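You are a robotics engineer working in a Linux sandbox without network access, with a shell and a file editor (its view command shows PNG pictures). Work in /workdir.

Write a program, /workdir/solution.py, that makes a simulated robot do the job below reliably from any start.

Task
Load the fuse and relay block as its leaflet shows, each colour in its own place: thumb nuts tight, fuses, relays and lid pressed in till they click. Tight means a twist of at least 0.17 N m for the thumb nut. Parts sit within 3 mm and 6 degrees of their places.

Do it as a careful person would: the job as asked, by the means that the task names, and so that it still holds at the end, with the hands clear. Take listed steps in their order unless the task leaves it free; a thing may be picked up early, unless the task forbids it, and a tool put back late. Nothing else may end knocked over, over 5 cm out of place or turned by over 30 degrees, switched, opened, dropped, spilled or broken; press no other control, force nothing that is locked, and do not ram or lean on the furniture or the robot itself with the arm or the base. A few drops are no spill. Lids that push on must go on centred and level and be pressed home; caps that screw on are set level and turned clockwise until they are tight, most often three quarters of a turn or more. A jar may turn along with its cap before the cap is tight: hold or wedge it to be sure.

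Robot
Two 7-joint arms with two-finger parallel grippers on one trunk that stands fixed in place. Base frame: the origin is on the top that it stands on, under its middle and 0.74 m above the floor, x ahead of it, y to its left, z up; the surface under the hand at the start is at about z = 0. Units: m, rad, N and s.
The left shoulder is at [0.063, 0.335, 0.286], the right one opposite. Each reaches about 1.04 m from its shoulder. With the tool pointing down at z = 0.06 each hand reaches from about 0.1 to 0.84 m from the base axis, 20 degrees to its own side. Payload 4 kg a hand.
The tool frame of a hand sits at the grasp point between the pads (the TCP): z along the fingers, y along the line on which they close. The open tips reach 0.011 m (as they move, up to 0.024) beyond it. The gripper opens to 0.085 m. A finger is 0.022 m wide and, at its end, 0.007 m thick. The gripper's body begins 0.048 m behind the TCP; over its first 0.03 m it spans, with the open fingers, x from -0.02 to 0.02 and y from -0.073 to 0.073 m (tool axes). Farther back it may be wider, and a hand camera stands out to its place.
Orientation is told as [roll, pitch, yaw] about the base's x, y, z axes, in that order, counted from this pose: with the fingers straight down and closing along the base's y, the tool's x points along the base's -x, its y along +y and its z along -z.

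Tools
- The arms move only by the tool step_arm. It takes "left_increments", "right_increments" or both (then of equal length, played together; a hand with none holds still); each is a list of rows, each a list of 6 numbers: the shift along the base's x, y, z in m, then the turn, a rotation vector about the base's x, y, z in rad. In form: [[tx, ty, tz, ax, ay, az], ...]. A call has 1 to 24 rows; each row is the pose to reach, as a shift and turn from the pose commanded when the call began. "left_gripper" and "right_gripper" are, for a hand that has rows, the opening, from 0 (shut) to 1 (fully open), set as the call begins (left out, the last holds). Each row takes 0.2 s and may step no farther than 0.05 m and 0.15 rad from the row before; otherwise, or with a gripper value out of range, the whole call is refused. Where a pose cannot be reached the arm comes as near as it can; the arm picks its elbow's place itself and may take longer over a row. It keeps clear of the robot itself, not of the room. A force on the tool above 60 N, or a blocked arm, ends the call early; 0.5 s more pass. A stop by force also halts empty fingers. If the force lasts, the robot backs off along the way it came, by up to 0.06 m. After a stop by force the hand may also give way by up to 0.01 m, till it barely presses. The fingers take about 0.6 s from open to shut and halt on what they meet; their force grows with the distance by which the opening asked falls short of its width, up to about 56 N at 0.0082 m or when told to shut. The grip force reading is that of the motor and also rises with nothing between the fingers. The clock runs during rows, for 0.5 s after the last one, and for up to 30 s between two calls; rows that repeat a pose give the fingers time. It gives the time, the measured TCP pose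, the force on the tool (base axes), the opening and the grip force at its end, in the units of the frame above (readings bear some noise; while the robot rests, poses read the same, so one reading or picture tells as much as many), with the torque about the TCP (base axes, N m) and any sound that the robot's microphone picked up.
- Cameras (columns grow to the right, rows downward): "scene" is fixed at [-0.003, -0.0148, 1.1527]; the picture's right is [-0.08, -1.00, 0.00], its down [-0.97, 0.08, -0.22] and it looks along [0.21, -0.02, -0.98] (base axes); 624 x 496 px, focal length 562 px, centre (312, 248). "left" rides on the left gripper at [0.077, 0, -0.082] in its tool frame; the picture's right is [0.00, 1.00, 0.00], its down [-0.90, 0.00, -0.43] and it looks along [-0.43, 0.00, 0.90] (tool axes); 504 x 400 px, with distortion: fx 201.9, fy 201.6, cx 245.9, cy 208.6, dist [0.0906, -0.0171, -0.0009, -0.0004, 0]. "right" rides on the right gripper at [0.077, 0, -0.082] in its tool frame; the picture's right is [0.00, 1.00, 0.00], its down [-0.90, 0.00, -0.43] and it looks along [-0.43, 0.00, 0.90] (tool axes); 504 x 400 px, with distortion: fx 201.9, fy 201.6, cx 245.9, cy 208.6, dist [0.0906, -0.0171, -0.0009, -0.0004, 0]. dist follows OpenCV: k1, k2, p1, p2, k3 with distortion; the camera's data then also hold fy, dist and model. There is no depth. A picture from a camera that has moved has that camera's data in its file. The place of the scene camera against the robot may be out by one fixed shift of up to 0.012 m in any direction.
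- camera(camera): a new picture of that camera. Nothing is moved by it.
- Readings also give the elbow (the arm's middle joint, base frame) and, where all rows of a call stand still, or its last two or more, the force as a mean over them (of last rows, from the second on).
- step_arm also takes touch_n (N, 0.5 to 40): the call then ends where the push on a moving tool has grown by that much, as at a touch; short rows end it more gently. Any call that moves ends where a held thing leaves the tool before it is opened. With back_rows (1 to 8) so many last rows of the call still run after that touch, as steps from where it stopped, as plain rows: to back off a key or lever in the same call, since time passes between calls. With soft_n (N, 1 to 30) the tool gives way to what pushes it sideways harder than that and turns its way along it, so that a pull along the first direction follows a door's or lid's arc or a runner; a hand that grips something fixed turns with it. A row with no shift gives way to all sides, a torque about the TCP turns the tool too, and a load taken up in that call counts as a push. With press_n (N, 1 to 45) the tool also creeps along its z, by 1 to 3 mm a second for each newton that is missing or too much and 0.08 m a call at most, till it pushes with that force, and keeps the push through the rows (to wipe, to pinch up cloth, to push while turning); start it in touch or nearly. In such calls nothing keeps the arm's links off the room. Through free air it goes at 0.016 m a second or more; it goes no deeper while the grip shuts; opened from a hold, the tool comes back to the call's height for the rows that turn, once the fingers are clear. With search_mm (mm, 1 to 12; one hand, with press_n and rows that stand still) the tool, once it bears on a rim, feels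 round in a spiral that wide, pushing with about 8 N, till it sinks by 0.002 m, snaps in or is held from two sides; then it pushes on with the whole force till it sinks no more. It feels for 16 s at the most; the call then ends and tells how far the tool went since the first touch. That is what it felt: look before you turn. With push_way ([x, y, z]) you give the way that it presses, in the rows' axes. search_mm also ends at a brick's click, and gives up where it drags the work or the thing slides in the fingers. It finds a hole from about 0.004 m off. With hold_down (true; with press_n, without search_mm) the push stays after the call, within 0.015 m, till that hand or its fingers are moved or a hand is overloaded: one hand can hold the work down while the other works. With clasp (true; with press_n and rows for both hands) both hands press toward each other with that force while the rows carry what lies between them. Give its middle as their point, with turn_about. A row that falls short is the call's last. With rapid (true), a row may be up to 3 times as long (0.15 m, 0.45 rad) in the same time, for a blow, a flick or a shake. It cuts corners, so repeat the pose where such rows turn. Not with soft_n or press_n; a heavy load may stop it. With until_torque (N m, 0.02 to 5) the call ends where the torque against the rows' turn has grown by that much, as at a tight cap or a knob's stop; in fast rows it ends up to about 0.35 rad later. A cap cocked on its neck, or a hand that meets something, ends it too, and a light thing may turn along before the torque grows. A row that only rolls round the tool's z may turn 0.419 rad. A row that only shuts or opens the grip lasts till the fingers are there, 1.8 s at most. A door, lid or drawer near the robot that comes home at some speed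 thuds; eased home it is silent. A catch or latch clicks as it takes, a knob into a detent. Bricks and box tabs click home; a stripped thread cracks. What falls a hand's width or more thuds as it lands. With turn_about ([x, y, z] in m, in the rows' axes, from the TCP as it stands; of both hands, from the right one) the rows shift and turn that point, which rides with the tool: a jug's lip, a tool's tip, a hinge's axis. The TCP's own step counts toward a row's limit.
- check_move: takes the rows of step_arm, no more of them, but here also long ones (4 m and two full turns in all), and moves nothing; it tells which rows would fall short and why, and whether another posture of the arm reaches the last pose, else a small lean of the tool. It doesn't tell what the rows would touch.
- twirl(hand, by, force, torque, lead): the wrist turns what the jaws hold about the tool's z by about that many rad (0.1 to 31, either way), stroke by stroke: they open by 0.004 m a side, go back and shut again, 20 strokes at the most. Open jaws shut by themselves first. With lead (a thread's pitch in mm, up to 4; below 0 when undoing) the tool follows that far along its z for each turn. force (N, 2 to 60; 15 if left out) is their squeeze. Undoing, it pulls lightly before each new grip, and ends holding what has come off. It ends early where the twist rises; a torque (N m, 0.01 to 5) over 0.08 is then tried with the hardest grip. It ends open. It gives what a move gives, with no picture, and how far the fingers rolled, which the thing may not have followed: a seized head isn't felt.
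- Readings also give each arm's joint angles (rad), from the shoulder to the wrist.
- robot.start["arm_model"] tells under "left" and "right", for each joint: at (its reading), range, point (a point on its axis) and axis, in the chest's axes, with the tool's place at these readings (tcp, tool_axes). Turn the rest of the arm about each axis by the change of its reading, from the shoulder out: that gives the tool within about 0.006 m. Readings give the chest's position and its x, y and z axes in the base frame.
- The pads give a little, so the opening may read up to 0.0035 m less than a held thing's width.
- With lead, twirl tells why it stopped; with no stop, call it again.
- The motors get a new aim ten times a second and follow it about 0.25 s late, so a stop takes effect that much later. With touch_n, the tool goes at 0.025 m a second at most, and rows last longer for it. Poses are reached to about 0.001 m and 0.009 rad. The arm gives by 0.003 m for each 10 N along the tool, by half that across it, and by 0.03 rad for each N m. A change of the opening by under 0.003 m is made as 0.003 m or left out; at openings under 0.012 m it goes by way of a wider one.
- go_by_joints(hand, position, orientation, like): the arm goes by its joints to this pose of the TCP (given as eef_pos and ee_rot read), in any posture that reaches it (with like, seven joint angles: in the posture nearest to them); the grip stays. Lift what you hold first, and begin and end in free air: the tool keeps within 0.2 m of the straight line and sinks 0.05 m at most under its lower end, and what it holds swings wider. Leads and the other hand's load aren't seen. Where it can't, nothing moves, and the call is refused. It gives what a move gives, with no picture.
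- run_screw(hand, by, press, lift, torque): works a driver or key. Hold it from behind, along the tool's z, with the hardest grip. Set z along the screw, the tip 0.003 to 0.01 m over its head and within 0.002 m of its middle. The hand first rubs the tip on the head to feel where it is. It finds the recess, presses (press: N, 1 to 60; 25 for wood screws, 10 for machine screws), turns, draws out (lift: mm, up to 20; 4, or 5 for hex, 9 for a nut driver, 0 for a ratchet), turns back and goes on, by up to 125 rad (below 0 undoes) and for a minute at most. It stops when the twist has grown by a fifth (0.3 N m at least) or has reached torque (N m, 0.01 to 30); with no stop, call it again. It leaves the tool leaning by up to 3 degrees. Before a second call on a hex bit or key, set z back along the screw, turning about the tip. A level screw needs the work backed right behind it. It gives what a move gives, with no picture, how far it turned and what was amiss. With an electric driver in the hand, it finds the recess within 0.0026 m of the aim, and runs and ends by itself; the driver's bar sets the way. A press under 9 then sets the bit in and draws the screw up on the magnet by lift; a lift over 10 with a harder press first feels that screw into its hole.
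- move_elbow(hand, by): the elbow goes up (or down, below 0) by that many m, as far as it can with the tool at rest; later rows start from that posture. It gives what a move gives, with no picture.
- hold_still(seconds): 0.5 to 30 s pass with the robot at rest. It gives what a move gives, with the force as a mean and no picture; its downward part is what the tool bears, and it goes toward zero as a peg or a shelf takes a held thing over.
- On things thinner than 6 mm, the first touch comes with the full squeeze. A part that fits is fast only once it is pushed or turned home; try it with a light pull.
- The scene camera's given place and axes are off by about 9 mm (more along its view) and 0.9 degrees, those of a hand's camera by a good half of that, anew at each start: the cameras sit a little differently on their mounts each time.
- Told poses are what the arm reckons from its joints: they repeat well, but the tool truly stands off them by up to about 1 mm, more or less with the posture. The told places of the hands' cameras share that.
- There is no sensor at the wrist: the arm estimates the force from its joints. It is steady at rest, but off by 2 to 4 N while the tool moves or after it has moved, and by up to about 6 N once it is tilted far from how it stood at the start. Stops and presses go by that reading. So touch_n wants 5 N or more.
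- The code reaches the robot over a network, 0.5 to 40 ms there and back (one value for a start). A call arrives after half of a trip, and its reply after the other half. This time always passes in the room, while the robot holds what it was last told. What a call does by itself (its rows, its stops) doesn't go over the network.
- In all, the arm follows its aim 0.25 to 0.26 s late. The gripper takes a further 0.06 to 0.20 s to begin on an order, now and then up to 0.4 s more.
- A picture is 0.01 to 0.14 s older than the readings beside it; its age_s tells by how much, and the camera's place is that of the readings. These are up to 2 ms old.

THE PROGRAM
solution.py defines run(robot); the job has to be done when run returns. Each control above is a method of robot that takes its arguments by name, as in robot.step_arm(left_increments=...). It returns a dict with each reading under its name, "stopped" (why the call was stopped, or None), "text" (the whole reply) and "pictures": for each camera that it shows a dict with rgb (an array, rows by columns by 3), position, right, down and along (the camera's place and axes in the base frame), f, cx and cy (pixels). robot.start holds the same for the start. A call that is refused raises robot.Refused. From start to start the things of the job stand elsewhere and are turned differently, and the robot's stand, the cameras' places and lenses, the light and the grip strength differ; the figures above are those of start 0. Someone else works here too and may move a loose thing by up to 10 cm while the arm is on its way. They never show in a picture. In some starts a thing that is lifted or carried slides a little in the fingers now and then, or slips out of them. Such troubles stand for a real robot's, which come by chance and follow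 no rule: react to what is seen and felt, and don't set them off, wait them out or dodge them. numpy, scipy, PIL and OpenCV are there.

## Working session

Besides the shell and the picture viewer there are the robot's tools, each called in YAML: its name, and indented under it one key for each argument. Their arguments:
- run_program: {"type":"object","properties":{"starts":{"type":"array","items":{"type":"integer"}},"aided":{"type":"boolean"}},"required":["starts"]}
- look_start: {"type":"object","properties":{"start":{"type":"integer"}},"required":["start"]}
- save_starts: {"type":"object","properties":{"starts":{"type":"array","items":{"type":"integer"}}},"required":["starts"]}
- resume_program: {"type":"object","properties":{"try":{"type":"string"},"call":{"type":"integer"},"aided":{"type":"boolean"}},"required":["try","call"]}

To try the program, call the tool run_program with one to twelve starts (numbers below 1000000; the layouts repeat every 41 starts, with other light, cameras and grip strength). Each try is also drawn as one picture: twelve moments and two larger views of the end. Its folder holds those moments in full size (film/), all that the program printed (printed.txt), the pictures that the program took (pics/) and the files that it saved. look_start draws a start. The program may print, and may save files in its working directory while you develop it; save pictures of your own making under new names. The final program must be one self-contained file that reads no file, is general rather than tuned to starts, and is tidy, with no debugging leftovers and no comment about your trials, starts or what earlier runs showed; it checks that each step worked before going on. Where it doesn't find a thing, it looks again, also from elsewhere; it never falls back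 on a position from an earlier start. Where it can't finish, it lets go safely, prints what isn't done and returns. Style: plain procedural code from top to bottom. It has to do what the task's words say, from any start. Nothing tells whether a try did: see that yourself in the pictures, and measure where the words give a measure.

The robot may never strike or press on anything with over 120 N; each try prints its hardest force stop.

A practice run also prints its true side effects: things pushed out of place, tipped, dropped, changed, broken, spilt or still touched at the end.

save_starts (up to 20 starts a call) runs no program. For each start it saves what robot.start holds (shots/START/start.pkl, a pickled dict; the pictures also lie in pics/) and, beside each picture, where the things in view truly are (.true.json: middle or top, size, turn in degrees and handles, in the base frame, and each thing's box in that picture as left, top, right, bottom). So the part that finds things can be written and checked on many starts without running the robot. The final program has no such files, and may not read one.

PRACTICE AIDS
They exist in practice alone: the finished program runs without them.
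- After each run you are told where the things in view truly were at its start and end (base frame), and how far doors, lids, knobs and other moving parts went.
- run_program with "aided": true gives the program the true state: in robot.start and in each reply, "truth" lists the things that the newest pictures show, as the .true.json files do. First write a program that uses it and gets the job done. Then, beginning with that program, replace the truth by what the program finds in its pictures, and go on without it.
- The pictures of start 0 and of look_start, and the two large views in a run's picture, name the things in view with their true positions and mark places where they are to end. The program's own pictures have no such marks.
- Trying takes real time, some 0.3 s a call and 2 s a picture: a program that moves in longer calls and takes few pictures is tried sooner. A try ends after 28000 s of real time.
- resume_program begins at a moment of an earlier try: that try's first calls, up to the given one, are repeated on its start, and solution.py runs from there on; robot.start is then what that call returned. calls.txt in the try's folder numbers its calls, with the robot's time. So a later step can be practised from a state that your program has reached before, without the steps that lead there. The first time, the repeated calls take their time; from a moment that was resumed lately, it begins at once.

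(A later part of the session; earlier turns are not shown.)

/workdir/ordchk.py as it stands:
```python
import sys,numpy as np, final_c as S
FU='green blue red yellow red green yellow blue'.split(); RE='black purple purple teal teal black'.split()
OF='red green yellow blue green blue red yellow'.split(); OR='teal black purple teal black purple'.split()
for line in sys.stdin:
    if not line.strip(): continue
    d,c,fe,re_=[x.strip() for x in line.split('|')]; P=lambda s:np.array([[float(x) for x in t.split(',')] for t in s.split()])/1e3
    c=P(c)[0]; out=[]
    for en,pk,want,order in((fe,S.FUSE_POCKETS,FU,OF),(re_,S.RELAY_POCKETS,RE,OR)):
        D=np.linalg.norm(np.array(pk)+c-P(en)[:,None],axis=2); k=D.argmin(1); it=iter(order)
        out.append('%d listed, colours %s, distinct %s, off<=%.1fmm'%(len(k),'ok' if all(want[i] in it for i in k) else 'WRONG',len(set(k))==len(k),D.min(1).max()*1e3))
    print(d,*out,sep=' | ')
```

View /workdir/v/end060_0.png

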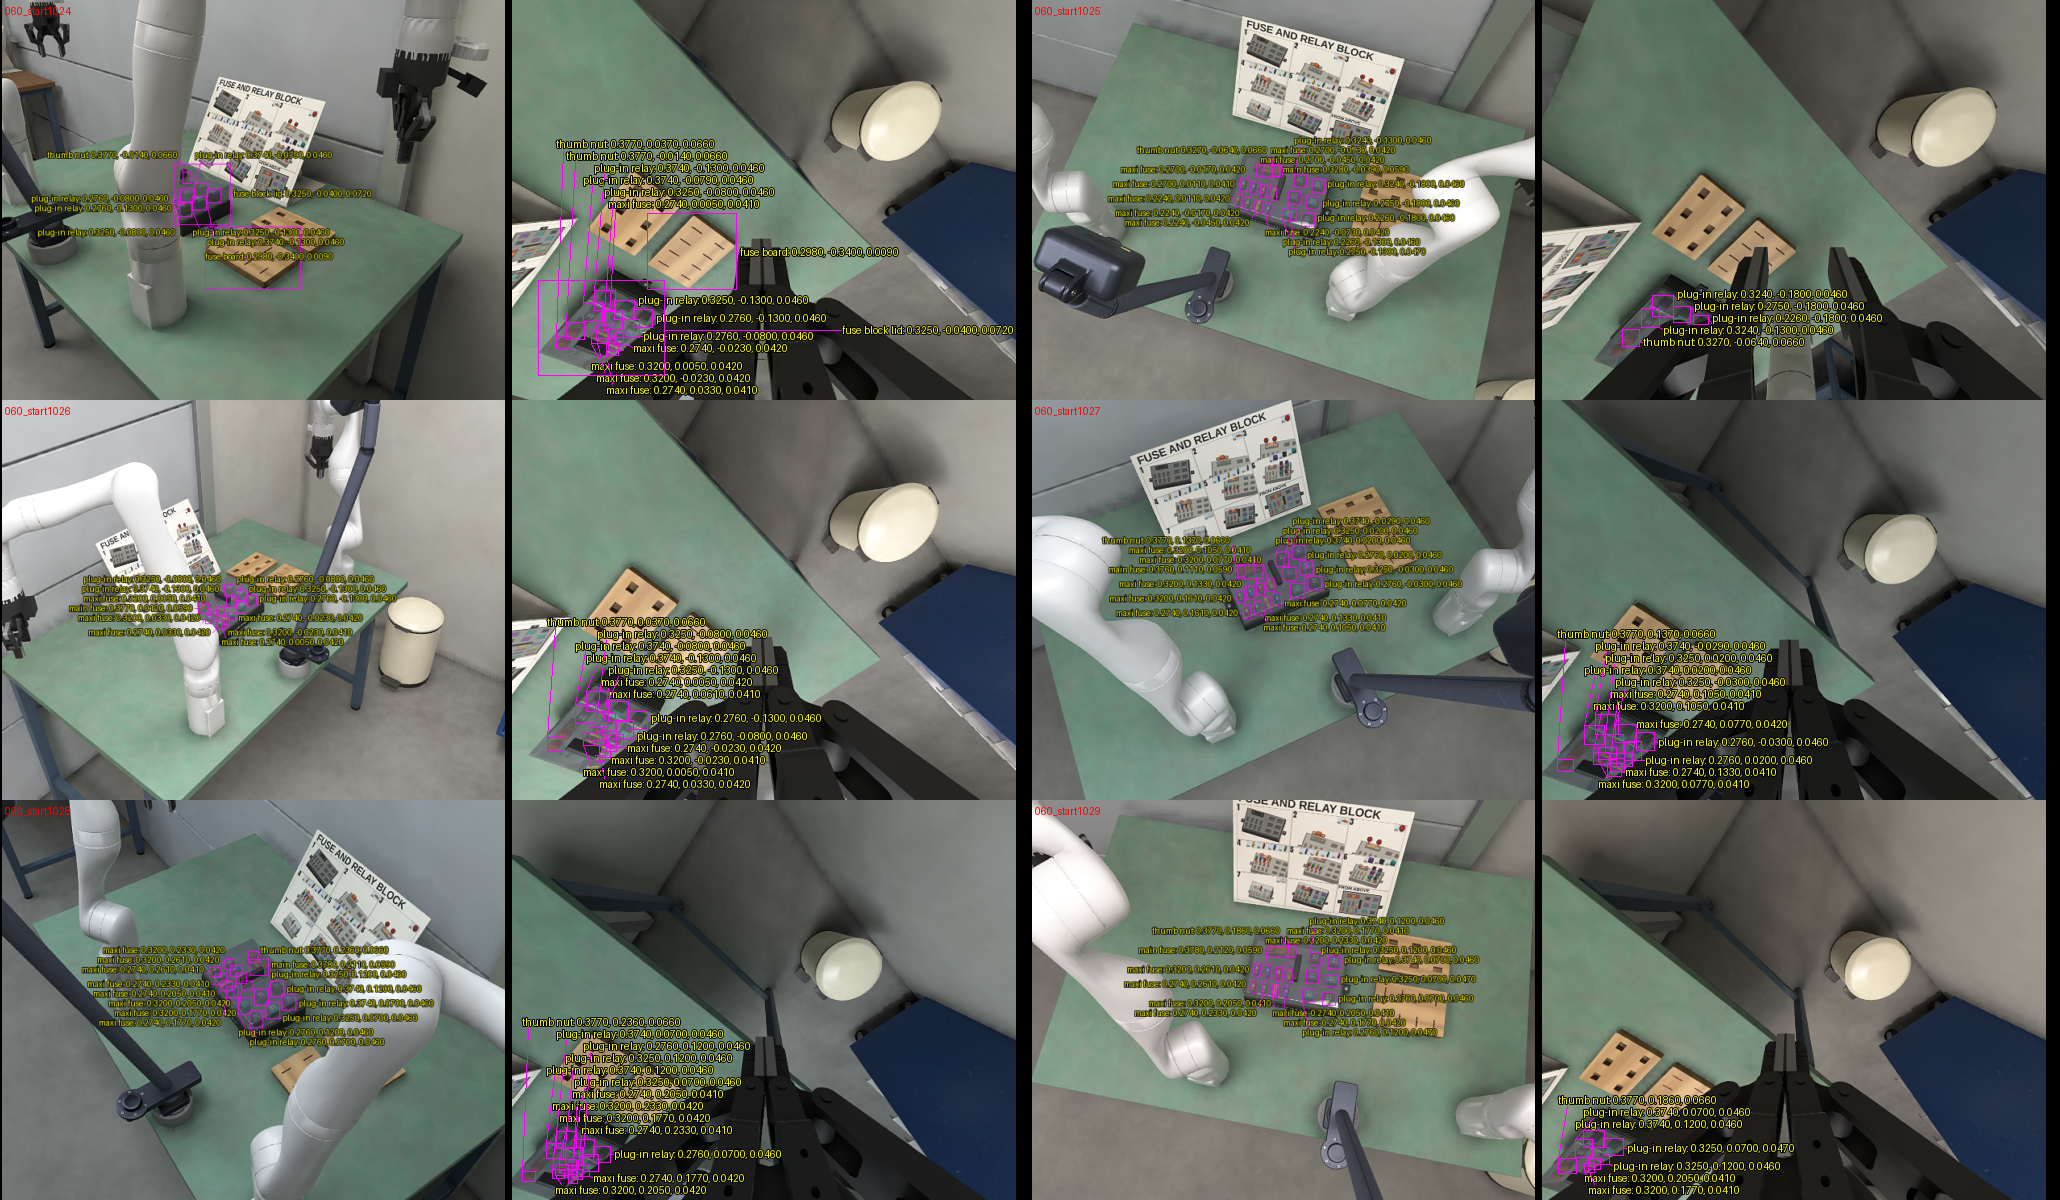

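View /workdir/v/end060_1.png

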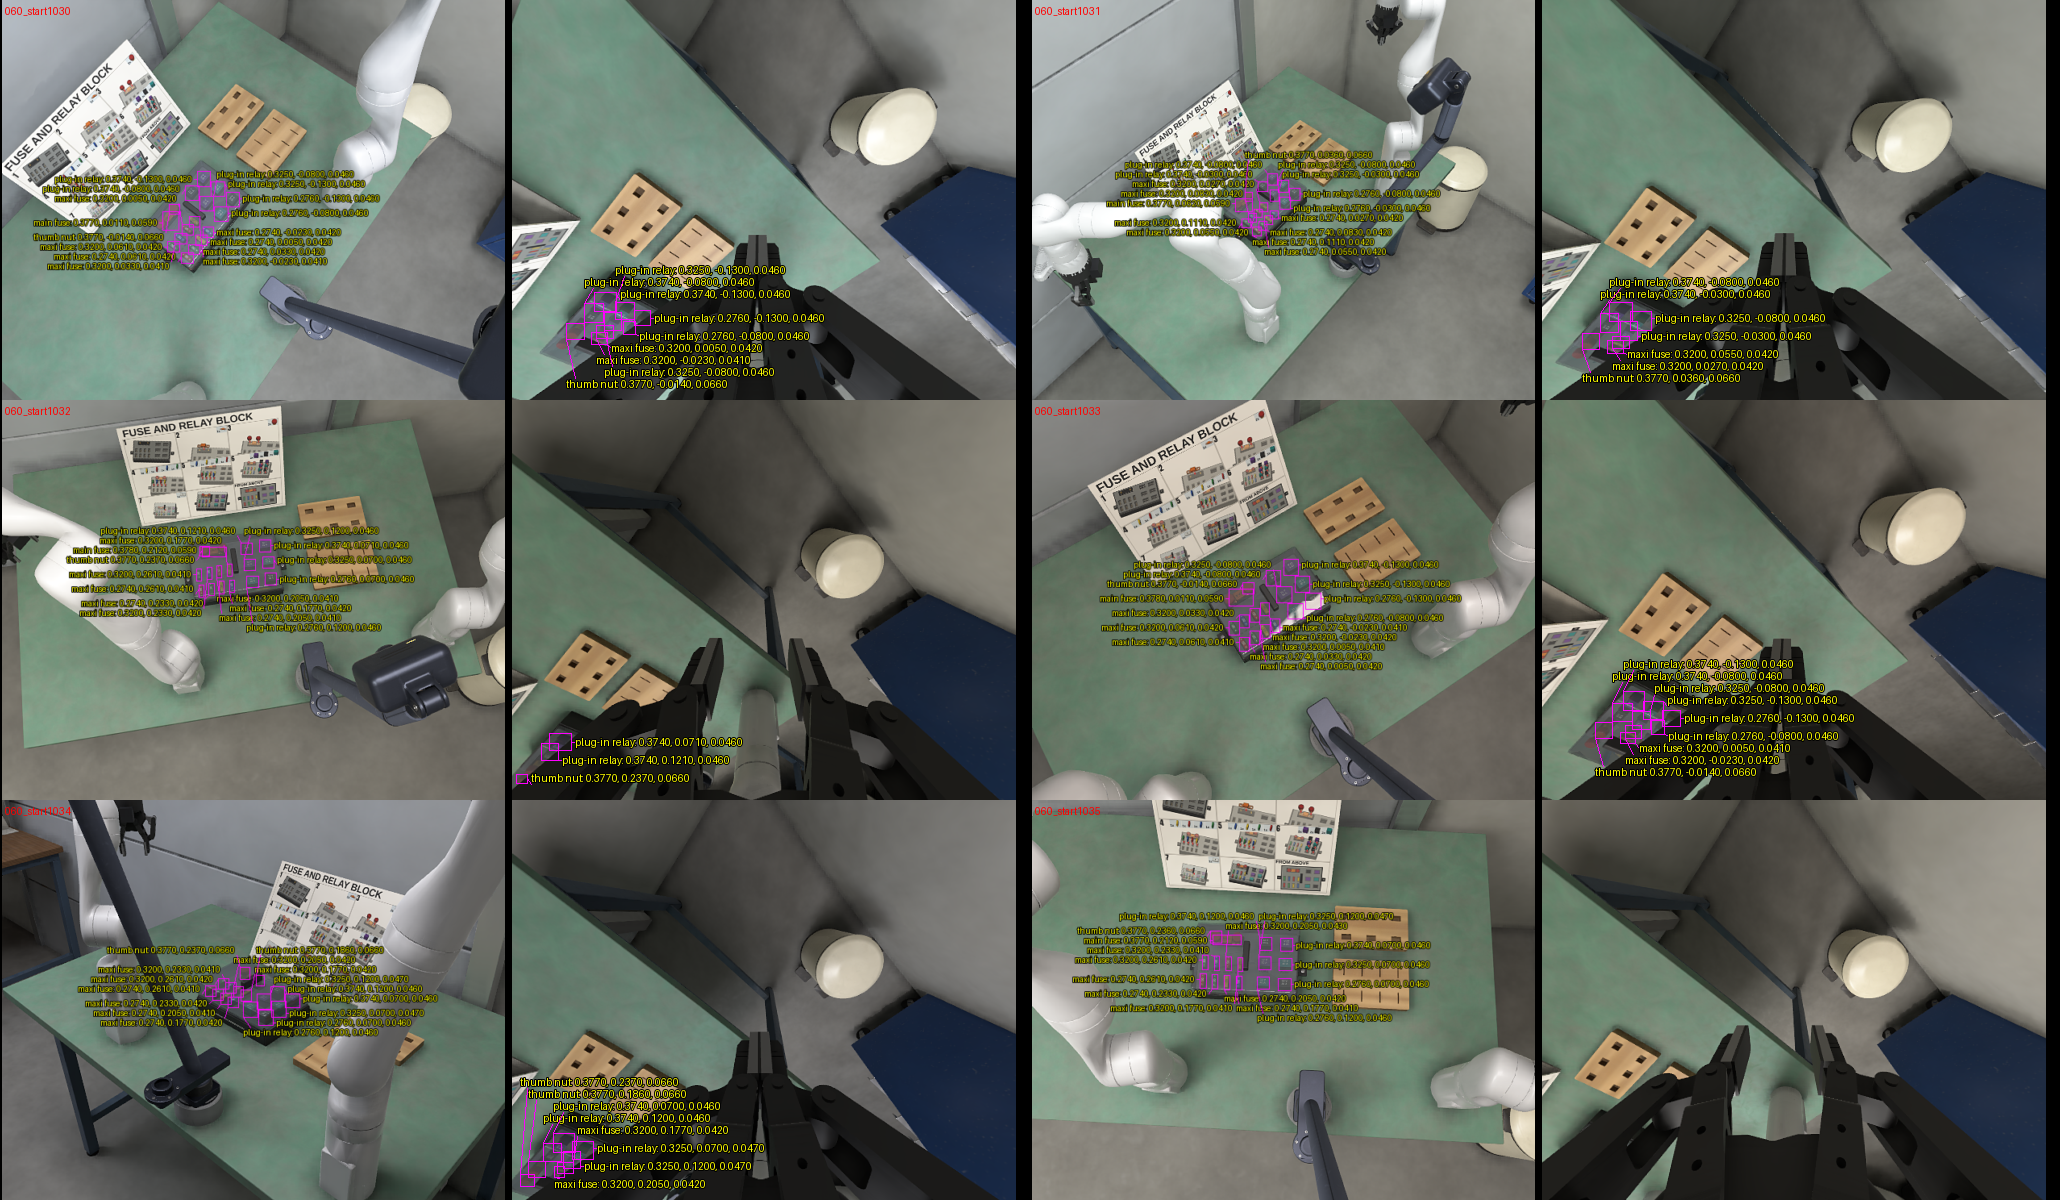

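```bash
cd /workdir && cmp solution.py final_c.py && echo same; cat slips.py tl.py; head -3 runs/060_start1025/calls.txt
```

```text
same
import sys,re,collections
tot=collections.Counter(); sl=collections.Counter()
for d in sys.argv[1:]:
    kind=None; n=0; out=[]; last=''
    for l in open(d+'/trace.txt'):
        m=re.search(r'== \w+ (.*) \[',l)
        if m: kind=m.group(1)
        if re.search(r'\]   take ',l): n+=1; tot[kind]+=1; last=' '.join(l.split()[3:5]+l.split()[-4:]); t0=float(l[1:].split()[0])
        if 'left the tool' in l and ' step ' in l:
            sl[kind]+=1; out.append('#%d %s [%s] z%s %s'%(n,kind,last,re.search(r'p \[.*?, .*?, (.*?)\]',l).group(1),re.search(r'row \d+',l).group(0)))
    print(d[5:],n,'takes;',' | '.join(out))
print(tot,sl)
import sys
L=[l.split() for l in open('runs/%s/calls.txt'%sys.argv[1])]; t=[float(l[1]) for l in L]
print(' '.join('%s'%(('%.1f'%(t[i]-t[i-1])) if l[3]=='step_arm' else {'check_move':'.','camera':'C'}.get(l[3],l[3][:2].upper()))+('[%d]'%(i+1) if (i+1)%25==0 else '') for i,l in enumerate(L) if int(sys.argv[2])<=i<int(sys.argv[3])))
1 0.1 s check_move
2 5.0 s step_arm
3 7.7 s step_arm
```

run_program:
  starts: [1036,1037,1038,1039,1040,1042,1043,1044,1045,1053,1056,1058]

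```text
start 1036: the program ran to its end; ended at 2033 s after 925 calls; force stops 0; side effects: none; picture: runs/061_start1036/film.png
truly, at the start (base frame, m): main fuse middle [0.171, 0.503, 0.007], turned 85.0 degrees; maxi fuse middle [0.096, -0.236, 0.005], turned 35.0 degrees; maxi fuse middle [0.571, -0.256, 0.005], turned -70.0 degrees; maxi fuse middle [0.569, -0.184, 0.005], turned 16.0 degrees; maxi fuse middle [0.193, 0.157, 0.005], turned -54.0 degrees; maxi fuse middle [0.222, -0.279, 0.005], turned -76.0 degrees; maxi fuse middle [0.322, -0.124, 0.005], turned 131.0 degrees; maxi fuse middle [0.271, -0.39, 0.005], turned 43.0 degrees; maxi fuse middle [0.168, -0.215, 0.005], turned -9.0 degrees; plug-in relay middle [0.479, 0.002, 0.011], turned 27.0 degrees; plug-in relay middle [0.155, -0.047, 0.011], turned -46.0 degrees; plug-in relay middle [0.424, -0.424, 0.011], turned -84.0 degrees; plug-in relay middle [0.623, -0.195, 0.011], turned -5.0 degrees; plug-in relay middle [0.461, -0.094, 0.011], turned 155.0 degrees; plug-in relay middle [0.494, -0.391, 0.011], turned -131.0 degrees; thumb nut middle [0.159, 0.251, 0.013], turned -59.0 degrees
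truly, at the end (base frame, m): main fuse middle [0.377, 0.112, 0.059], turned 90.0 degrees; maxi fuse middle [0.274, 0.161, 0.042], turned -90.0 degrees; maxi fuse middle [0.32, 0.161, 0.042], turned -90.0 degrees; maxi fuse middle [0.274, 0.105, 0.042], turned -90.0 degrees; maxi fuse middle [0.274, 0.077, 0.041], turned -90.0 degrees; maxi fuse middle [0.274, 0.133, 0.042], turned -90.0 degrees; maxi fuse middle [0.32, 0.133, 0.041], turned 90.0 degrees; maxi fuse middle [0.32, 0.105, 0.042], turned -90.0 degrees; maxi fuse middle [0.32, 0.077, 0.042], turned -90.0 degrees; plug-in relay middle [0.276, 0.02, 0.046], turned -90.0 degrees; plug-in relay middle [0.276, -0.03, 0.046], turned -90.0 degrees; plug-in relay middle [0.325, 0.02, 0.046], turned -90.0 degrees; plug-in relay middle [0.325, -0.03, 0.046], turned -90.0 degrees; plug-in relay middle [0.374, 0.02, 0.046], turned -90.0 degrees; plug-in relay middle [0.374, -0.03, 0.047], turned 90.0 degrees; thumb nut middle [0.377, 0.086, 0.066], turned -50.0 degrees
The block is loaded and its lid is on.

start 1037: the program ran to its end; ended at 1899 s after 874 calls; force stops 0; side effects: none; picture: runs/061_start1037/film.png
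truly, at the start (base frame, m): main fuse middle [0.317, 0.362, 0.007], turned -128.0 degrees; maxi fuse middle [0.198, 0.047, 0.005], turned 36.0 degrees; maxi fuse middle [0.469, 0.085, 0.005], turned -176.0 degrees; maxi fuse middle [0.162, 0.156, 0.005], turned -127.0 degrees; maxi fuse middle [0.636, -0.106, 0.005], turned -32.0 degrees; maxi fuse middle [0.223, -0.062, 0.005], turned -126.0 degrees; maxi fuse middle [0.361, -0.305, 0.005], turned 2.0 degrees; maxi fuse middle [0.17, -0.032, 0.005], turned 29.0 degrees; maxi fuse middle [0.57, -0.132, 0.005], turned 10.0 degrees; plug-in relay middle [0.477, 0.174, 0.011], turned 38.0 degrees; plug-in relay middle [0.3, -0.309, 0.011], turned -59.0 degrees; plug-in relay middle [0.156, -0.316, 0.011], turned -170.0 degrees; plug-in relay middle [0.094, -0.179, 0.011], turned 121.0 degrees; plug-in relay middle [0.621, -0.182, 0.011], turned 98.0 degrees; plug-in relay middle [0.479, -0.308, 0.011], turned -54.0 degrees; thumb nut middle [0.141, 0.278, 0.013], turned -34.0 degrees
truly, at the end (base frame, m): main fuse middle [0.377, 0.212, 0.059], turned -90.0 degrees; maxi fuse middle [0.32, 0.205, 0.042], turned -90.0 degrees; maxi fuse middle [0.32, 0.261, 0.042], turned -90.0 degrees; maxi fuse middle [0.274, 0.205, 0.041], turned -90.0 degrees; maxi fuse middle [0.32, 0.233, 0.041], turned -90.0 degrees; maxi fuse middle [0.274, 0.233, 0.041], turned -90.0 degrees; maxi fuse middle [0.274, 0.177, 0.041], turned -90.0 degrees; maxi fuse middle [0.274, 0.261, 0.042], turned -90.0 degrees; maxi fuse middle [0.32, 0.177, 0.042], turned -90.0 degrees; plug-in relay middle [0.276, 0.12, 0.046], turned -90.0 degrees; plug-in relay middle [0.276, 0.07, 0.046], turned -90.0 degrees; plug-in relay middle [0.374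, 0.07, 0.046], turned -90.0 degrees; plug-in relay middle [0.325, 0.07, 0.047], turned -90.0 degrees; plug-in relay middle [0.374, 0.12, 0.046], turned -90.0 degrees; plug-in relay middle [0.325, 0.121, 0.046], turned -90.0 degrees; thumb nut middle [0.377, 0.186, 0.066], turned -131.0 degrees
The block is loaded and its lid is on.

start 1038: the program ran to its end; ended at 2274 s after 1044 calls; force stops 1, the hardest at 60 N; side effects: none; picture: runs/061_start1038/film.png
truly, at the start (base frame, m): main fuse middle [0.467, 0.218, 0.007], turned 164.0 degrees; maxi fuse middle [0.187, 0.113, 0.005], turned -63.0 degrees; maxi fuse middle [0.389, -0.278, 0.005], turned -11.0 degrees; maxi fuse middle [0.424, -0.011, 0.005], turned -165.0 degrees; maxi fuse middle [0.489, 0.139, 0.005], turned 71.0 degrees; maxi fuse middle [0.183, 0.048, 0.005], turned -67.0 degrees; maxi fuse middle [0.19, -0.069, 0.005], turned 34.0 degrees; maxi fuse middle [0.181, 0.25, 0.005], turned 8.0 degrees; maxi fuse middle [0.459, -0.343, 0.005], turned 14.0 degrees; plug-in relay middle [0.128, -0.031, 0.011], turned -87.0 degrees; plug-in relay middle [0.445, 0.068, 0.011], turned 76.0 degrees; plug-in relay middle [0.627, -0.108, 0.011], turned 114.0 degrees; plug-in relay middle [0.335, -0.332, 0.011], turned 119.0 degrees; plug-in relay middle [0.168, -0.249, 0.011], turned -155.0 degrees; thumb nut middle [0.247, 0.453, 0.013], turned -106.0 degrees; thumb nut middle [0.257, 0.294, 0.013], turned 92.0 degrees
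truly, at the end (base frame, m): main fuse middle [0.376, 0.212, 0.059], turned 90.0 degrees; maxi fuse middle [0.32, 0.205, 0.042], turned -90.0 degrees; maxi fuse middle [0.32, 0.261, 0.043], turned -90.0 degrees; maxi fuse middle [0.274, 0.205, 0.041], turned -90.0 degrees; maxi fuse middle [0.32, 0.233, 0.042], turned -90.0 degrees; maxi fuse middle [0.273, 0.233, 0.042], turned -90.0 degrees; maxi fuse middle [0.274, 0.177, 0.042], turned -90.0 degrees; maxi fuse middle [0.274, 0.261, 0.041], turned -90.0 degrees; maxi fuse middle [0.32, 0.177, 0.042], turned -90.0 degrees; plug-in relay middle [0.276, 0.12, 0.046], turned -90.0 degrees; plug-in relay middle [0.374, 0.12, 0.046], turned 90.0 degrees; plug-in relay middle [0.374, 0.07, 0.046], turned -90.0 degrees; plug-in relay middle [0.325, 0.07, 0.046], turned -90.0 degrees; plug-in relay middle [0.276, 0.07, 0.046], turned -90.0 degrees; plug-in relay middle [0.325, 0.12, 0.046], turned -90.0 degrees; thumb nut middle [0.377, 0.237, 0.066], turned 29.0 degrees
The block is loaded and its lid is on.

start 1039: the program ran to its end; ended at 1672 s after 748 calls; force stops 0; side effects: none; picture: runs/061_start1039/film.png
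truly, at the start (base frame, m): main fuse middle [0.13, 0.137, 0.007], turned -144.0 degrees; maxi fuse middle [0.461, -0.034, 0.005], turned 58.0 degrees; maxi fuse middle [0.59, -0.226, 0.005], turned -165.0 degrees; maxi fuse middle [0.438, 0.222, 0.005], turned -85.0 degrees; maxi fuse middle [0.187, -0.199, 0.005], turned -166.0 degrees; maxi fuse middle [0.148, -0.278, 0.005], turned -8.0 degrees; maxi fuse middle [0.169, 0.007, 0.005], turned -38.0 degrees; maxi fuse middle [0.176, -0.352, 0.005], turned 1.0 degrees; maxi fuse middle [0.208, -0.11, 0.005], turned -16.0 degrees; plug-in relay middle [0.106, -0.162, 0.011], turned 46.0 degrees; plug-in relay middle [0.499, -0.373, 0.011], turned -108.0 degrees; plug-in relay middle [0.23, -0.428, 0.011], turned -158.0 degrees; plug-in relay middle [0.485, -0.107, 0.011], turned 166.0 degrees; plug-in relay middle [0.466, 0.044, 0.011], turned 53.0 degrees; plug-in relay middle [0.319, -0.412, 0.011], turned 20.0 degrees; thumb nut middle [0.432, 0.14, 0.013], turned -117.0 degrees
truly, at the end (base frame, m): main fuse middle [0.377, 0.112, 0.059], turned -90.0 degrees; maxi fuse middle [0.32, 0.105, 0.042], turned -90.0 degrees; maxi fuse middle [0.274, 0.133, 0.042], turned -90.0 degrees; maxi fuse middle [0.32, 0.077, 0.042], turned -90.0 degrees; maxi fuse middle [0.32, 0.133, 0.041], turned -90.0 degrees; maxi fuse middle [0.32, 0.161, 0.042], turned -90.0 degrees; maxi fuse middle [0.274, 0.077, 0.042], turned -90.0 degrees; maxi fuse middle [0.274, 0.161, 0.041], turned -90.0 degrees; maxi fuse middle [0.274, 0.105, 0.042], turned -90.0 degrees; plug-in relay middle [0.325, -0.03, 0.046], turned -90.0 degrees; plug-in relay middle [0.374, 0.02, 0.046], turned -90.0 degrees; plug-in relay middle [0.325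, 0.02, 0.046], turned -90.0 degrees; plug-in relay middle [0.276, 0.02, 0.046], turned -90.0 degrees; plug-in relay middle [0.276, -0.03, 0.046], turned -90.0 degrees; plug-in relay middle [0.374, -0.03, 0.046], turned -90.0 degrees; thumb nut middle [0.377, 0.086, 0.066], turned -180.0 degrees
The block is loaded and its lid is on.

start 1040: the program ran to its end; ended at 2273 s after 1032 calls; force stops 0; side effects: none; picture: runs/061_start1040/film.png
truly, at the start (base frame, m): main fuse middle [0.16, 0.396, 0.007], turned -27.0 degrees; maxi fuse middle [0.117, 0.073, 0.005], turned 116.0 degrees; maxi fuse middle [0.453, 0.049, 0.005], turned 88.0 degrees; maxi fuse middle [0.165, -0.041, 0.005], turned -118.0 degrees; maxi fuse middle [0.456, -0.011, 0.005], turned 7.0 degrees; maxi fuse middle [0.189, -0.273, 0.005], turned 105.0 degrees; maxi fuse middle [0.178, -0.192, 0.005], turned -51.0 degrees; maxi fuse middle [0.156, 0.248, 0.005], turned 85.0 degrees; plug-in relay middle [0.473, -0.306, 0.011], turned 118.0 degrees; plug-in relay middle [0.594, -0.137, 0.011], turned 87.0 degrees; plug-in relay middle [0.417, -0.285, 0.011], turned -95.0 degrees; plug-in relay middle [0.462, 0.176, 0.011], turned 80.0 degrees; plug-in relay middle [0.251, -0.325, 0.011], turned 170.0 degrees; plug-in relay middle [0.527, -0.142, 0.011], turned 130.0 degrees; thumb nut middle [0.455, 0.256, 0.013], turned -27.0 degrees; thumb nut middle [0.131, 0.565, 0.013], turned -97.0 degrees
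truly, at the end (base frame, m): main fuse middle [0.377, 0.212, 0.059], turned 90.0 degrees; maxi fuse middle [0.32, 0.205, 0.042], turned -90.0 degrees; maxi fuse middle [0.32, 0.261, 0.041], turned -90.0 degrees; maxi fuse middle [0.274, 0.205, 0.042], turned -90.0 degrees; maxi fuse middle [0.32, 0.233, 0.042], turned -90.0 degrees; maxi fuse middle [0.274, 0.233, 0.041], turned -90.0 degrees; maxi fuse middle [0.274, 0.177, 0.042], turned -90.0 degrees; maxi fuse middle [0.274, 0.261, 0.042], turned -90.0 degrees; maxi fuse middle [0.32, 0.177, 0.043], turned -90.0 degrees; plug-in relay middle [0.276, 0.12, 0.046], turned -90.0 degrees; plug-in relay middle [0.374, 0.07, 0.046], turned -90.0 degrees; plug-in relay middle [0.325, 0.07, 0.046], turned -90.0 degrees; plug-in relay middle [0.374, 0.12, 0.046], turned 90.0 degrees; plug-in relay middle [0.325, 0.12, 0.046], turned -90.0 degrees; thumb nut middle [0.377, 0.236, 0.066], turned -59.0 degrees; thumb nut middle [0.377, 0.186, 0.066], turned 170.0 degrees
The block is loaded and its lid is on.

start 1042: the program ran to its end; ended at 2046 s after 915 calls; force stops 0; side effects: none; picture: runs/061_start1042/film.png
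truly, at the start (base frame, m): main fuse middle [0.364, 0.264, 0.007], turned 130.0 degrees; maxi fuse middle [0.101, -0.247, 0.005], turned -145.0 degrees; maxi fuse middle [0.18, 0.071, 0.005], turned 159.0 degrees; maxi fuse middle [0.19, -0.099, 0.005], turned -42.0 degrees; maxi fuse middle [0.445, -0.062, 0.005], turned 0.0 degrees; maxi fuse middle [0.219, -0.005, 0.005], turned 176.0 degrees; maxi fuse middle [0.169, -0.3, 0.005], turned 141.0 degrees; maxi fuse middle [0.327, -0.086, 0.01], turned -86.0 degrees; maxi fuse middle [0.454, 0.006, 0.005], turned -54.0 degrees; plug-in relay middle [0.454, 0.067, 0.011], turned -9.0 degrees; plug-in relay middle [0.617, -0.267, 0.011], turned 41.0 degrees; plug-in relay middle [0.149, -0.029, 0.011], turned 176.0 degrees; plug-in relay middle [0.391, -0.381, 0.011], turned -158.0 degrees; plug-in relay middle [0.375, -0.105, 0.011], turned -66.0 degrees; plug-in relay middle [0.53, -0.21, 0.011], turned -148.0 degrees; thumb nut middle [0.247, 0.245, 0.013], turned -89.0 degrees
truly, at the end (base frame, m): main fuse middle [0.376, 0.112, 0.059], turned -90.0 degrees; maxi fuse middle [0.32, 0.105, 0.042], turned -90.0 degrees; maxi fuse middle [0.32, 0.161, 0.042], turned -90.0 degrees; maxi fuse middle [0.274, 0.105, 0.042], turned -90.0 degrees; maxi fuse middle [0.32, 0.133, 0.042], turned -90.0 degrees; maxi fuse middle [0.274, 0.133, 0.042], turned -90.0 degrees; maxi fuse middle [0.274, 0.077, 0.042], turned -90.0 degrees; maxi fuse middle [0.274, 0.161, 0.042], turned -90.0 degrees; maxi fuse middle [0.32, 0.077, 0.042], turned -90.0 degrees; plug-in relay middle [0.276, 0.02, 0.046], turned -90.0 degrees; plug-in relay middle [0.276, -0.03, 0.046], turned -90.0 degrees; plug-in relay middle [0.374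, -0.03, 0.046], turned 90.0 degrees; plug-in relay middle [0.325, -0.03, 0.046], turned -90.0 degrees; plug-in relay middle [0.374, 0.02, 0.046], turned 90.0 degrees; plug-in relay middle [0.325, 0.02, 0.046], turned -90.0 degrees; thumb nut middle [0.377, 0.086, 0.066], turned 122.0 degrees
The block is loaded and its lid is on.

start 1043: the program ran to its end; ended at 2048 s after 938 calls; force stops 0; side effects: none; picture: runs/061_start1043/film.png
truly, at the start (base frame, m): main fuse middle [0.395, 0.239, 0.007], turned -2.0 degrees; maxi fuse middle [0.306, -0.454, 0.005], turned -19.0 degrees; maxi fuse middle [0.305, -0.132, 0.006], turned -165.0 degrees; maxi fuse middle [0.493, -0.167, 0.005], turned -170.0 degrees; maxi fuse middle [0.463, -0.005, 0.005], turned -28.0 degrees; maxi fuse middle [0.547, -0.35, 0.005], turned 155.0 degrees; maxi fuse middle [0.196, -0.003, 0.005], turned 118.0 degrees; maxi fuse middle [0.441, -0.119, 0.005], turned 95.0 degrees; maxi fuse middle [0.193, -0.387, 0.005], turned -65.0 degrees; plug-in relay middle [0.467, 0.074, 0.011], turned -29.0 degrees; plug-in relay middle [0.463, -0.072, 0.011], turned 62.0 degrees; plug-in relay middle [0.356, -0.135, 0.013], turned -108.0 degrees; plug-in relay middle [0.093, -0.234, 0.011], turned -48.0 degrees; plug-in relay middle [0.616, -0.286, 0.011], turned -161.0 degrees; plug-in relay middle [0.435, -0.173, 0.011], turned -33.0 degrees; thumb nut middle [0.187, 0.376, 0.013], turned -110.0 degrees
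truly, at the end (base frame, m): main fuse middle [0.378, 0.062, 0.059], turned -90.0 degrees; maxi fuse middle [0.274, 0.111, 0.041], turned -90.0 degrees; maxi fuse middle [0.274, 0.083, 0.042], turned -90.0 degrees; maxi fuse middle [0.274, 0.055, 0.042], turned -90.0 degrees; maxi fuse middle [0.32, 0.083, 0.042], turned -90.0 degrees; maxi fuse middle [0.32, 0.111, 0.041], turned -90.0 degrees; maxi fuse middle [0.274, 0.027, 0.041], turned -90.0 degrees; maxi fuse middle [0.32, 0.055, 0.041], turned 90.0 degrees; maxi fuse middle [0.32, 0.027, 0.042], turned 90.0 degrees; plug-in relay middle [0.276, -0.03, 0.046], turned -90.0 degrees; plug-in relay middle [0.276, -0.08, 0.046], turned -90.0 degrees; plug-in relay middle [0.325, -0.03, 0.047], turned -90.0 degrees; plug-in relay middle [0.325, -0.08, 0.046], turned -90.0 degrees; plug-in relay middle [0.374, -0.029, 0.046], turned -90.0 degrees; plug-in relay middle [0.374, -0.08, 0.046], turned -90.0 degrees; thumb nut middle [0.377, 0.036, 0.066], turned -118.0 degrees
The block is loaded and its lid is on.

start 1044: the program ran to its end; ended at 2154 s after 983 calls; force stops 1, the hardest at 69 N; side effects: none; picture: runs/061_start1044/film.png
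truly, at the start (base frame, m): main fuse middle [0.464, 0.029, 0.007], turned 107.0 degrees; maxi fuse middle [0.464, -0.484, 0.005], turned -69.0 degrees; maxi fuse middle [0.391, -0.204, 0.005], turned 51.0 degrees; maxi fuse middle [0.167, -0.031, 0.005], turned 161.0 degrees; maxi fuse middle [0.439, -0.076, 0.005], turned -138.0 degrees; maxi fuse middle [0.643, -0.357, 0.005], turned 158.0 degrees; maxi fuse middle [0.068, -0.173, 0.005], turned 16.0 degrees; maxi fuse middle [0.235, -0.18, 0.005], turned -104.0 degrees; maxi fuse middle [0.173, -0.262, 0.005], turned -27.0 degrees; plug-in relay middle [0.482, -0.136, 0.011], turned -70.0 degrees; plug-in relay middle [0.121, -0.091, 0.011], turned 5.0 degrees; plug-in relay middle [0.483, -0.212, 0.011], turned 176.0 degrees; plug-in relay middle [0.176, -0.411, 0.011], turned -40.0 degrees; plug-in relay middle [0.273, -0.517, 0.011], turned 164.0 degrees; plug-in relay middle [0.321, -0.199, 0.014], turned -58.0 degrees; thumb nut middle [0.394, 0.137, 0.013], turned 166.0 degrees
truly, at the end (base frame, m): main fuse middle [0.377, 0.011, 0.059], turned -90.0 degrees; maxi fuse middle [0.32, 0.005, 0.042], turned 90.0 degrees; maxi fuse middle [0.32, 0.061, 0.042], turned 90.0 degrees; maxi fuse middle [0.274, 0.005, 0.042], turned -90.0 degrees; maxi fuse middle [0.32, 0.033, 0.042], turned -90.0 degrees; maxi fuse middle [0.274, 0.033, 0.041], turned 90.0 degrees; maxi fuse middle [0.274, -0.023, 0.042], turned -90.0 degrees; maxi fuse middle [0.274, 0.061, 0.042], turned 90.0 degrees; maxi fuse middle [0.32, -0.023, 0.042], turned 90.0 degrees; plug-in relay middle [0.276, -0.08, 0.046], turned -90.0 degrees; plug-in relay middle [0.276, -0.13, 0.046], turned -90.0 degrees; plug-in relay middle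 [0.374, -0.13, 0.046], turned -90.0 degrees; plug-in relay middle [0.325, -0.129, 0.046], turned -90.0 degrees; plug-in relay middle [0.374, -0.08, 0.046], turned 90.0 degrees; plug-in relay middle [0.325, -0.08, 0.046], turned -90.0 degrees; thumb nut middle [0.377, 0.037, 0.066], turned -74.0 degrees
The block is loaded and its lid is on.

start 1045: the program ran to its end; ended at 1935 s after 880 calls; force stops 0; side effects: none; picture: runs/061_start1045/film.png
truly, at the start (base frame, m): main fuse middle [0.203, 0.382, 0.007], turned -101.0 degrees; maxi fuse middle [0.374, -0.183, 0.007], turned 0.0 degrees; maxi fuse middle [0.556, -0.105, 0.005], turned 79.0 degrees; maxi fuse middle [0.211, -0.132, 0.005], turned -175.0 degrees; maxi fuse middle [0.478, 0.182, 0.005], turned 141.0 degrees; maxi fuse middle [0.687, -0.117, 0.005], turned -40.0 degrees; maxi fuse middle [0.187, -0.219, 0.005], turned 35.0 degrees; maxi fuse middle [0.131, 0.135, 0.005], turned 11.0 degrees; maxi fuse middle [0.148, -0.099, 0.005], turned 130.0 degrees; plug-in relay middle [0.171, 0.004, 0.011], turned 125.0 degrees; plug-in relay middle [0.11, -0.162, 0.011], turned 140.0 degrees; plug-in relay middle [0.456, -0.273, 0.011], turned 39.0 degrees; plug-in relay middle [0.41, 0.02, 0.011], turned 21.0 degrees; plug-in relay middle [0.23, -0.287, 0.011], turned -145.0 degrees; plug-in relay middle [0.327, 0.004, 0.015], turned -113.0 degrees; thumb nut middle [0.196, 0.619, 0.013], turned -85.0 degrees
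truly, at the end (base frame, m): main fuse middle [0.377, 0.212, 0.059], turned -90.0 degrees; maxi fuse middle [0.274, 0.261, 0.042], turned 90.0 degrees; maxi fuse middle [0.274, 0.233, 0.041], turned -90.0 degrees; maxi fuse middle [0.274, 0.205, 0.041], turned -90.0 degrees; maxi fuse middle [0.32, 0.233, 0.042], turned -90.0 degrees; maxi fuse middle [0.32, 0.261, 0.042], turned -90.0 degrees; maxi fuse middle [0.274, 0.177, 0.042], turned -90.0 degrees; maxi fuse middle [0.32, 0.205, 0.042], turned -90.0 degrees; maxi fuse middle [0.32, 0.177, 0.042], turned -90.0 degrees; plug-in relay middle [0.325, 0.07, 0.046], turned -90.0 degrees; plug-in relay middle [0.374, 0.12, 0.046], turned -90.0 degrees; plug-in relay middle [0.374, 0.07, 0.046], turned -90.0 degrees; plug-in relay middle [0.276, 0.12, 0.047], turned -90.0 degrees; plug-in relay middle [0.276, 0.07, 0.046], turned -90.0 degrees; plug-in relay middle [0.325, 0.12, 0.046], turned -90.0 degrees; thumb nut middle [0.377, 0.236, 0.066], turned -116.0 degrees
The block is loaded and its lid is on.

start 1053: the program ran to its end; ended at 1848 s after 832 calls; force stops 0; side effects: none; picture: runs/061_start1053/film.png
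truly, at the start (base frame, m): main fuse middle [0.184, -0.018, 0.007], turned 173.0 degrees; maxi fuse middle [0.556, -0.541, 0.005], turned -98.0 degrees; maxi fuse middle [0.328, -0.629, 0.005], turned 84.0 degrees; maxi fuse middle [0.392, -0.306, 0.005], turned -153.0 degrees; maxi fuse middle [0.453, -0.308, 0.005], turned 83.0 degrees; maxi fuse middle [0.496, -0.246, 0.005], turned -17.0 degrees; maxi fuse middle [0.188, -0.348, 0.005], turned -90.0 degrees; maxi fuse middle [0.31, -0.303, 0.006], turned -86.0 degrees; plug-in relay middle [0.138, -0.451, 0.011], turned 119.0 degrees; plug-in relay middle [0.428, -0.236, 0.011], turned 149.0 degrees; plug-in relay middle [0.4, -0.586, 0.011], turned 172.0 degrees; plug-in relay middle [0.469, -0.121, 0.011], turned 32.0 degrees; plug-in relay middle [0.642, -0.536, 0.011], turned -117.0 degrees; plug-in relay middle [0.606, -0.441, 0.011], turned -18.0 degrees; thumb nut middle [0.086, 0.155, 0.013], turned -113.0 degrees; thumb nut middle [0.141, 0.28, 0.013], turned -133.0 degrees
truly, at the end (base frame, m): main fuse middle [0.378, -0.088, 0.059], turned 90.0 degrees; maxi fuse middle [0.274, -0.039, 0.042], turned 90.0 degrees; maxi fuse middle [0.32, -0.039, 0.042], turned 90.0 degrees; maxi fuse middle [0.32, -0.123, 0.041], turned 90.0 degrees; maxi fuse middle [0.274, -0.123, 0.042], turned 90.0 degrees; maxi fuse middle [0.274, -0.067, 0.041], turned 90.0 degrees; maxi fuse middle [0.32, -0.067, 0.042], turned 90.0 degrees; maxi fuse middle [0.32, -0.095, 0.042], turned 90.0 degrees; maxi fuse middle [0.274, -0.095, 0.041], turned 90.0 degrees; plug-in relay middle [0.325, -0.23, 0.047], turned -90.0 degrees; plug-in relay middle [0.276, -0.23, 0.046], turned -90.0 degrees; plug-in relay middle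 [0.325, -0.18, 0.046], turned -90.0 degrees; plug-in relay middle [0.276, -0.18, 0.046], turned -90.0 degrees; plug-in relay middle [0.374, -0.179, 0.046], turned -90.0 degrees; plug-in relay middle [0.374, -0.229, 0.046], turned -90.0 degrees; thumb nut middle [0.377, -0.063, 0.066], turned -143.0 degrees
The block is loaded and its lid is on.

start 1056: the program ran to its end; ended at 2019 s after 924 calls; force stops 0; side effects: none; picture: runs/061_start1056/film.png
truly, at the start (base frame, m): main fuse middle [0.161, -0.022, 0.007], turned 105.0 degrees; maxi fuse middle [0.241, -0.331, 0.005], turned 33.0 degrees; maxi fuse middle [0.185, -0.243, 0.005], turned 180.0 degrees; maxi fuse middle [0.11, -0.454, 0.005], turned -67.0 degrees; maxi fuse middle [0.353, -0.618, 0.005], turned 19.0 degrees; maxi fuse middle [0.554, -0.42, 0.005], turned 106.0 degrees; maxi fuse middle [0.64, -0.491, 0.005], turned -49.0 degrees; maxi fuse middle [0.414, -0.563, 0.005], turned 168.0 degrees; maxi fuse middle [0.304, -0.287, 0.008], turned -156.0 degrees; plug-in relay middle [0.156, -0.364, 0.011], turned -59.0 degrees; plug-in relay middle [0.47, -0.21, 0.011], turned -21.0 degrees; plug-in relay middle [0.153, -0.183, 0.011], turned 3.0 degrees; plug-in relay middle [0.438, -0.632, 0.011], turned -24.0 degrees; plug-in relay middle [0.462, -0.293, 0.011], turned 2.0 degrees; thumb nut middle [0.218, 0.069, 0.013], turned 17.0 degrees; thumb nut middle [0.351, 0.263, 0.013], turned -64.0 degrees
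truly, at the end (base frame, m): main fuse middle [0.377, -0.09, 0.059], turned -90.0 degrees; maxi fuse middle [0.274, -0.039, 0.042], turned 90.0 degrees; maxi fuse middle [0.274, -0.067, 0.041], turned 90.0 degrees; maxi fuse middle [0.32, -0.123, 0.042], turned -90.0 degrees; maxi fuse middle [0.32, -0.067, 0.042], turned 90.0 degrees; maxi fuse middle [0.32, -0.039, 0.042], turned 90.0 degrees; maxi fuse middle [0.274, -0.123, 0.042], turned 90.0 degrees; maxi fuse middle [0.32, -0.095, 0.042], turned 90.0 degrees; maxi fuse middle [0.274, -0.095, 0.041], turned -90.0 degrees; plug-in relay middle [0.325, -0.23, 0.046], turned -90.0 degrees; plug-in relay middle [0.276, -0.23, 0.046], turned -90.0 degrees; plug-in relay middle [0.325, -0.18, 0.046], turned -90.0 degrees; plug-in relay middle [0.276, -0.18, 0.046], turned -90.0 degrees; plug-in relay middle [0.374, -0.18, 0.046], turned -90.0 degrees; plug-in relay middle [0.374, -0.23, 0.046], turned -90.0 degrees; thumb nut middle [0.377, -0.114, 0.066], turned -147.0 degrees
The block is loaded and its lid is on.

start 1058: the program ran to its end; ended at 1774 s after 792 calls; force stops 0; side effects: none; picture: runs/061_start1058/film.png
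truly, at the start (base frame, m): main fuse middle [0.236, 0.366, 0.007], turned 10.0 degrees; maxi fuse middle [0.308, -0.087, 0.007], turned -158.0 degrees; maxi fuse middle [0.397, -0.389, 0.005], turned 136.0 degrees; maxi fuse middle [0.613, -0.341, 0.005], turned 63.0 degrees; maxi fuse middle [0.451, 0.09, 0.005], turned -140.0 degrees; maxi fuse middle [0.438, 0.001, 0.005], turned 142.0 degrees; maxi fuse middle [0.049, -0.124, 0.005], turned 170.0 degrees; maxi fuse middle [0.52, -0.408, 0.005], turned 147.0 degrees; maxi fuse middle [0.206, 0.011, 0.005], turned 12.0 degrees; plug-in relay middle [0.125, 0.039, 0.011], turned 171.0 degrees; plug-in relay middle [0.595, -0.216, 0.011], turned -42.0 degrees; plug-in relay middle [0.169, -0.39, 0.011], turned -91.0 degrees; plug-in relay middle [0.072, -0.197, 0.011], turned 69.0 degrees; plug-in relay middle [0.2, -0.095, 0.011], turned 120.0 degrees; plug-in relay middle [0.449, -0.096, 0.011], turned 111.0 degrees; thumb nut middle [0.16, 0.231, 0.013], turned 89.0 degrees
truly, at the end (base frame, m): main fuse middle [0.377, 0.112, 0.059], turned -90.0 degrees; maxi fuse middle [0.274, 0.161, 0.042], turned -90.0 degrees; maxi fuse middle [0.32, 0.161, 0.041], turned -90.0 degrees; maxi fuse middle [0.274, 0.133, 0.042], turned -90.0 degrees; maxi fuse middle [0.321, 0.133, 0.041], turned -90.0 degrees; maxi fuse middle [0.274, 0.105, 0.042], turned -90.0 degrees; plug-in relay middle [0.276, 0.02, 0.046], turned -90.0 degrees; plug-in relay middle [0.374, 0.02, 0.046], turned -90.0 degrees; plug-in relay middle [0.325, 0.02, 0.046], turned -90.0 degrees; plug-in relay middle [0.325, -0.03, 0.046], turned -90.0 degrees; plug-in relay middle [0.276, -0.03, 0.046], turned -90.0 degrees; plug-in relay middle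 [0.374, -0.03, 0.046], turned -90.0 degrees; thumb nut middle [0.377, 0.086, 0.066], turned 45.0 degrees; thumb nut middle [0.377, 0.136, 0.066], turned -12.0 degrees; fuse block lid middle [0.325, 0.06, 0.072], turned -90.0 degrees
The block is loaded and its lid is on.
```

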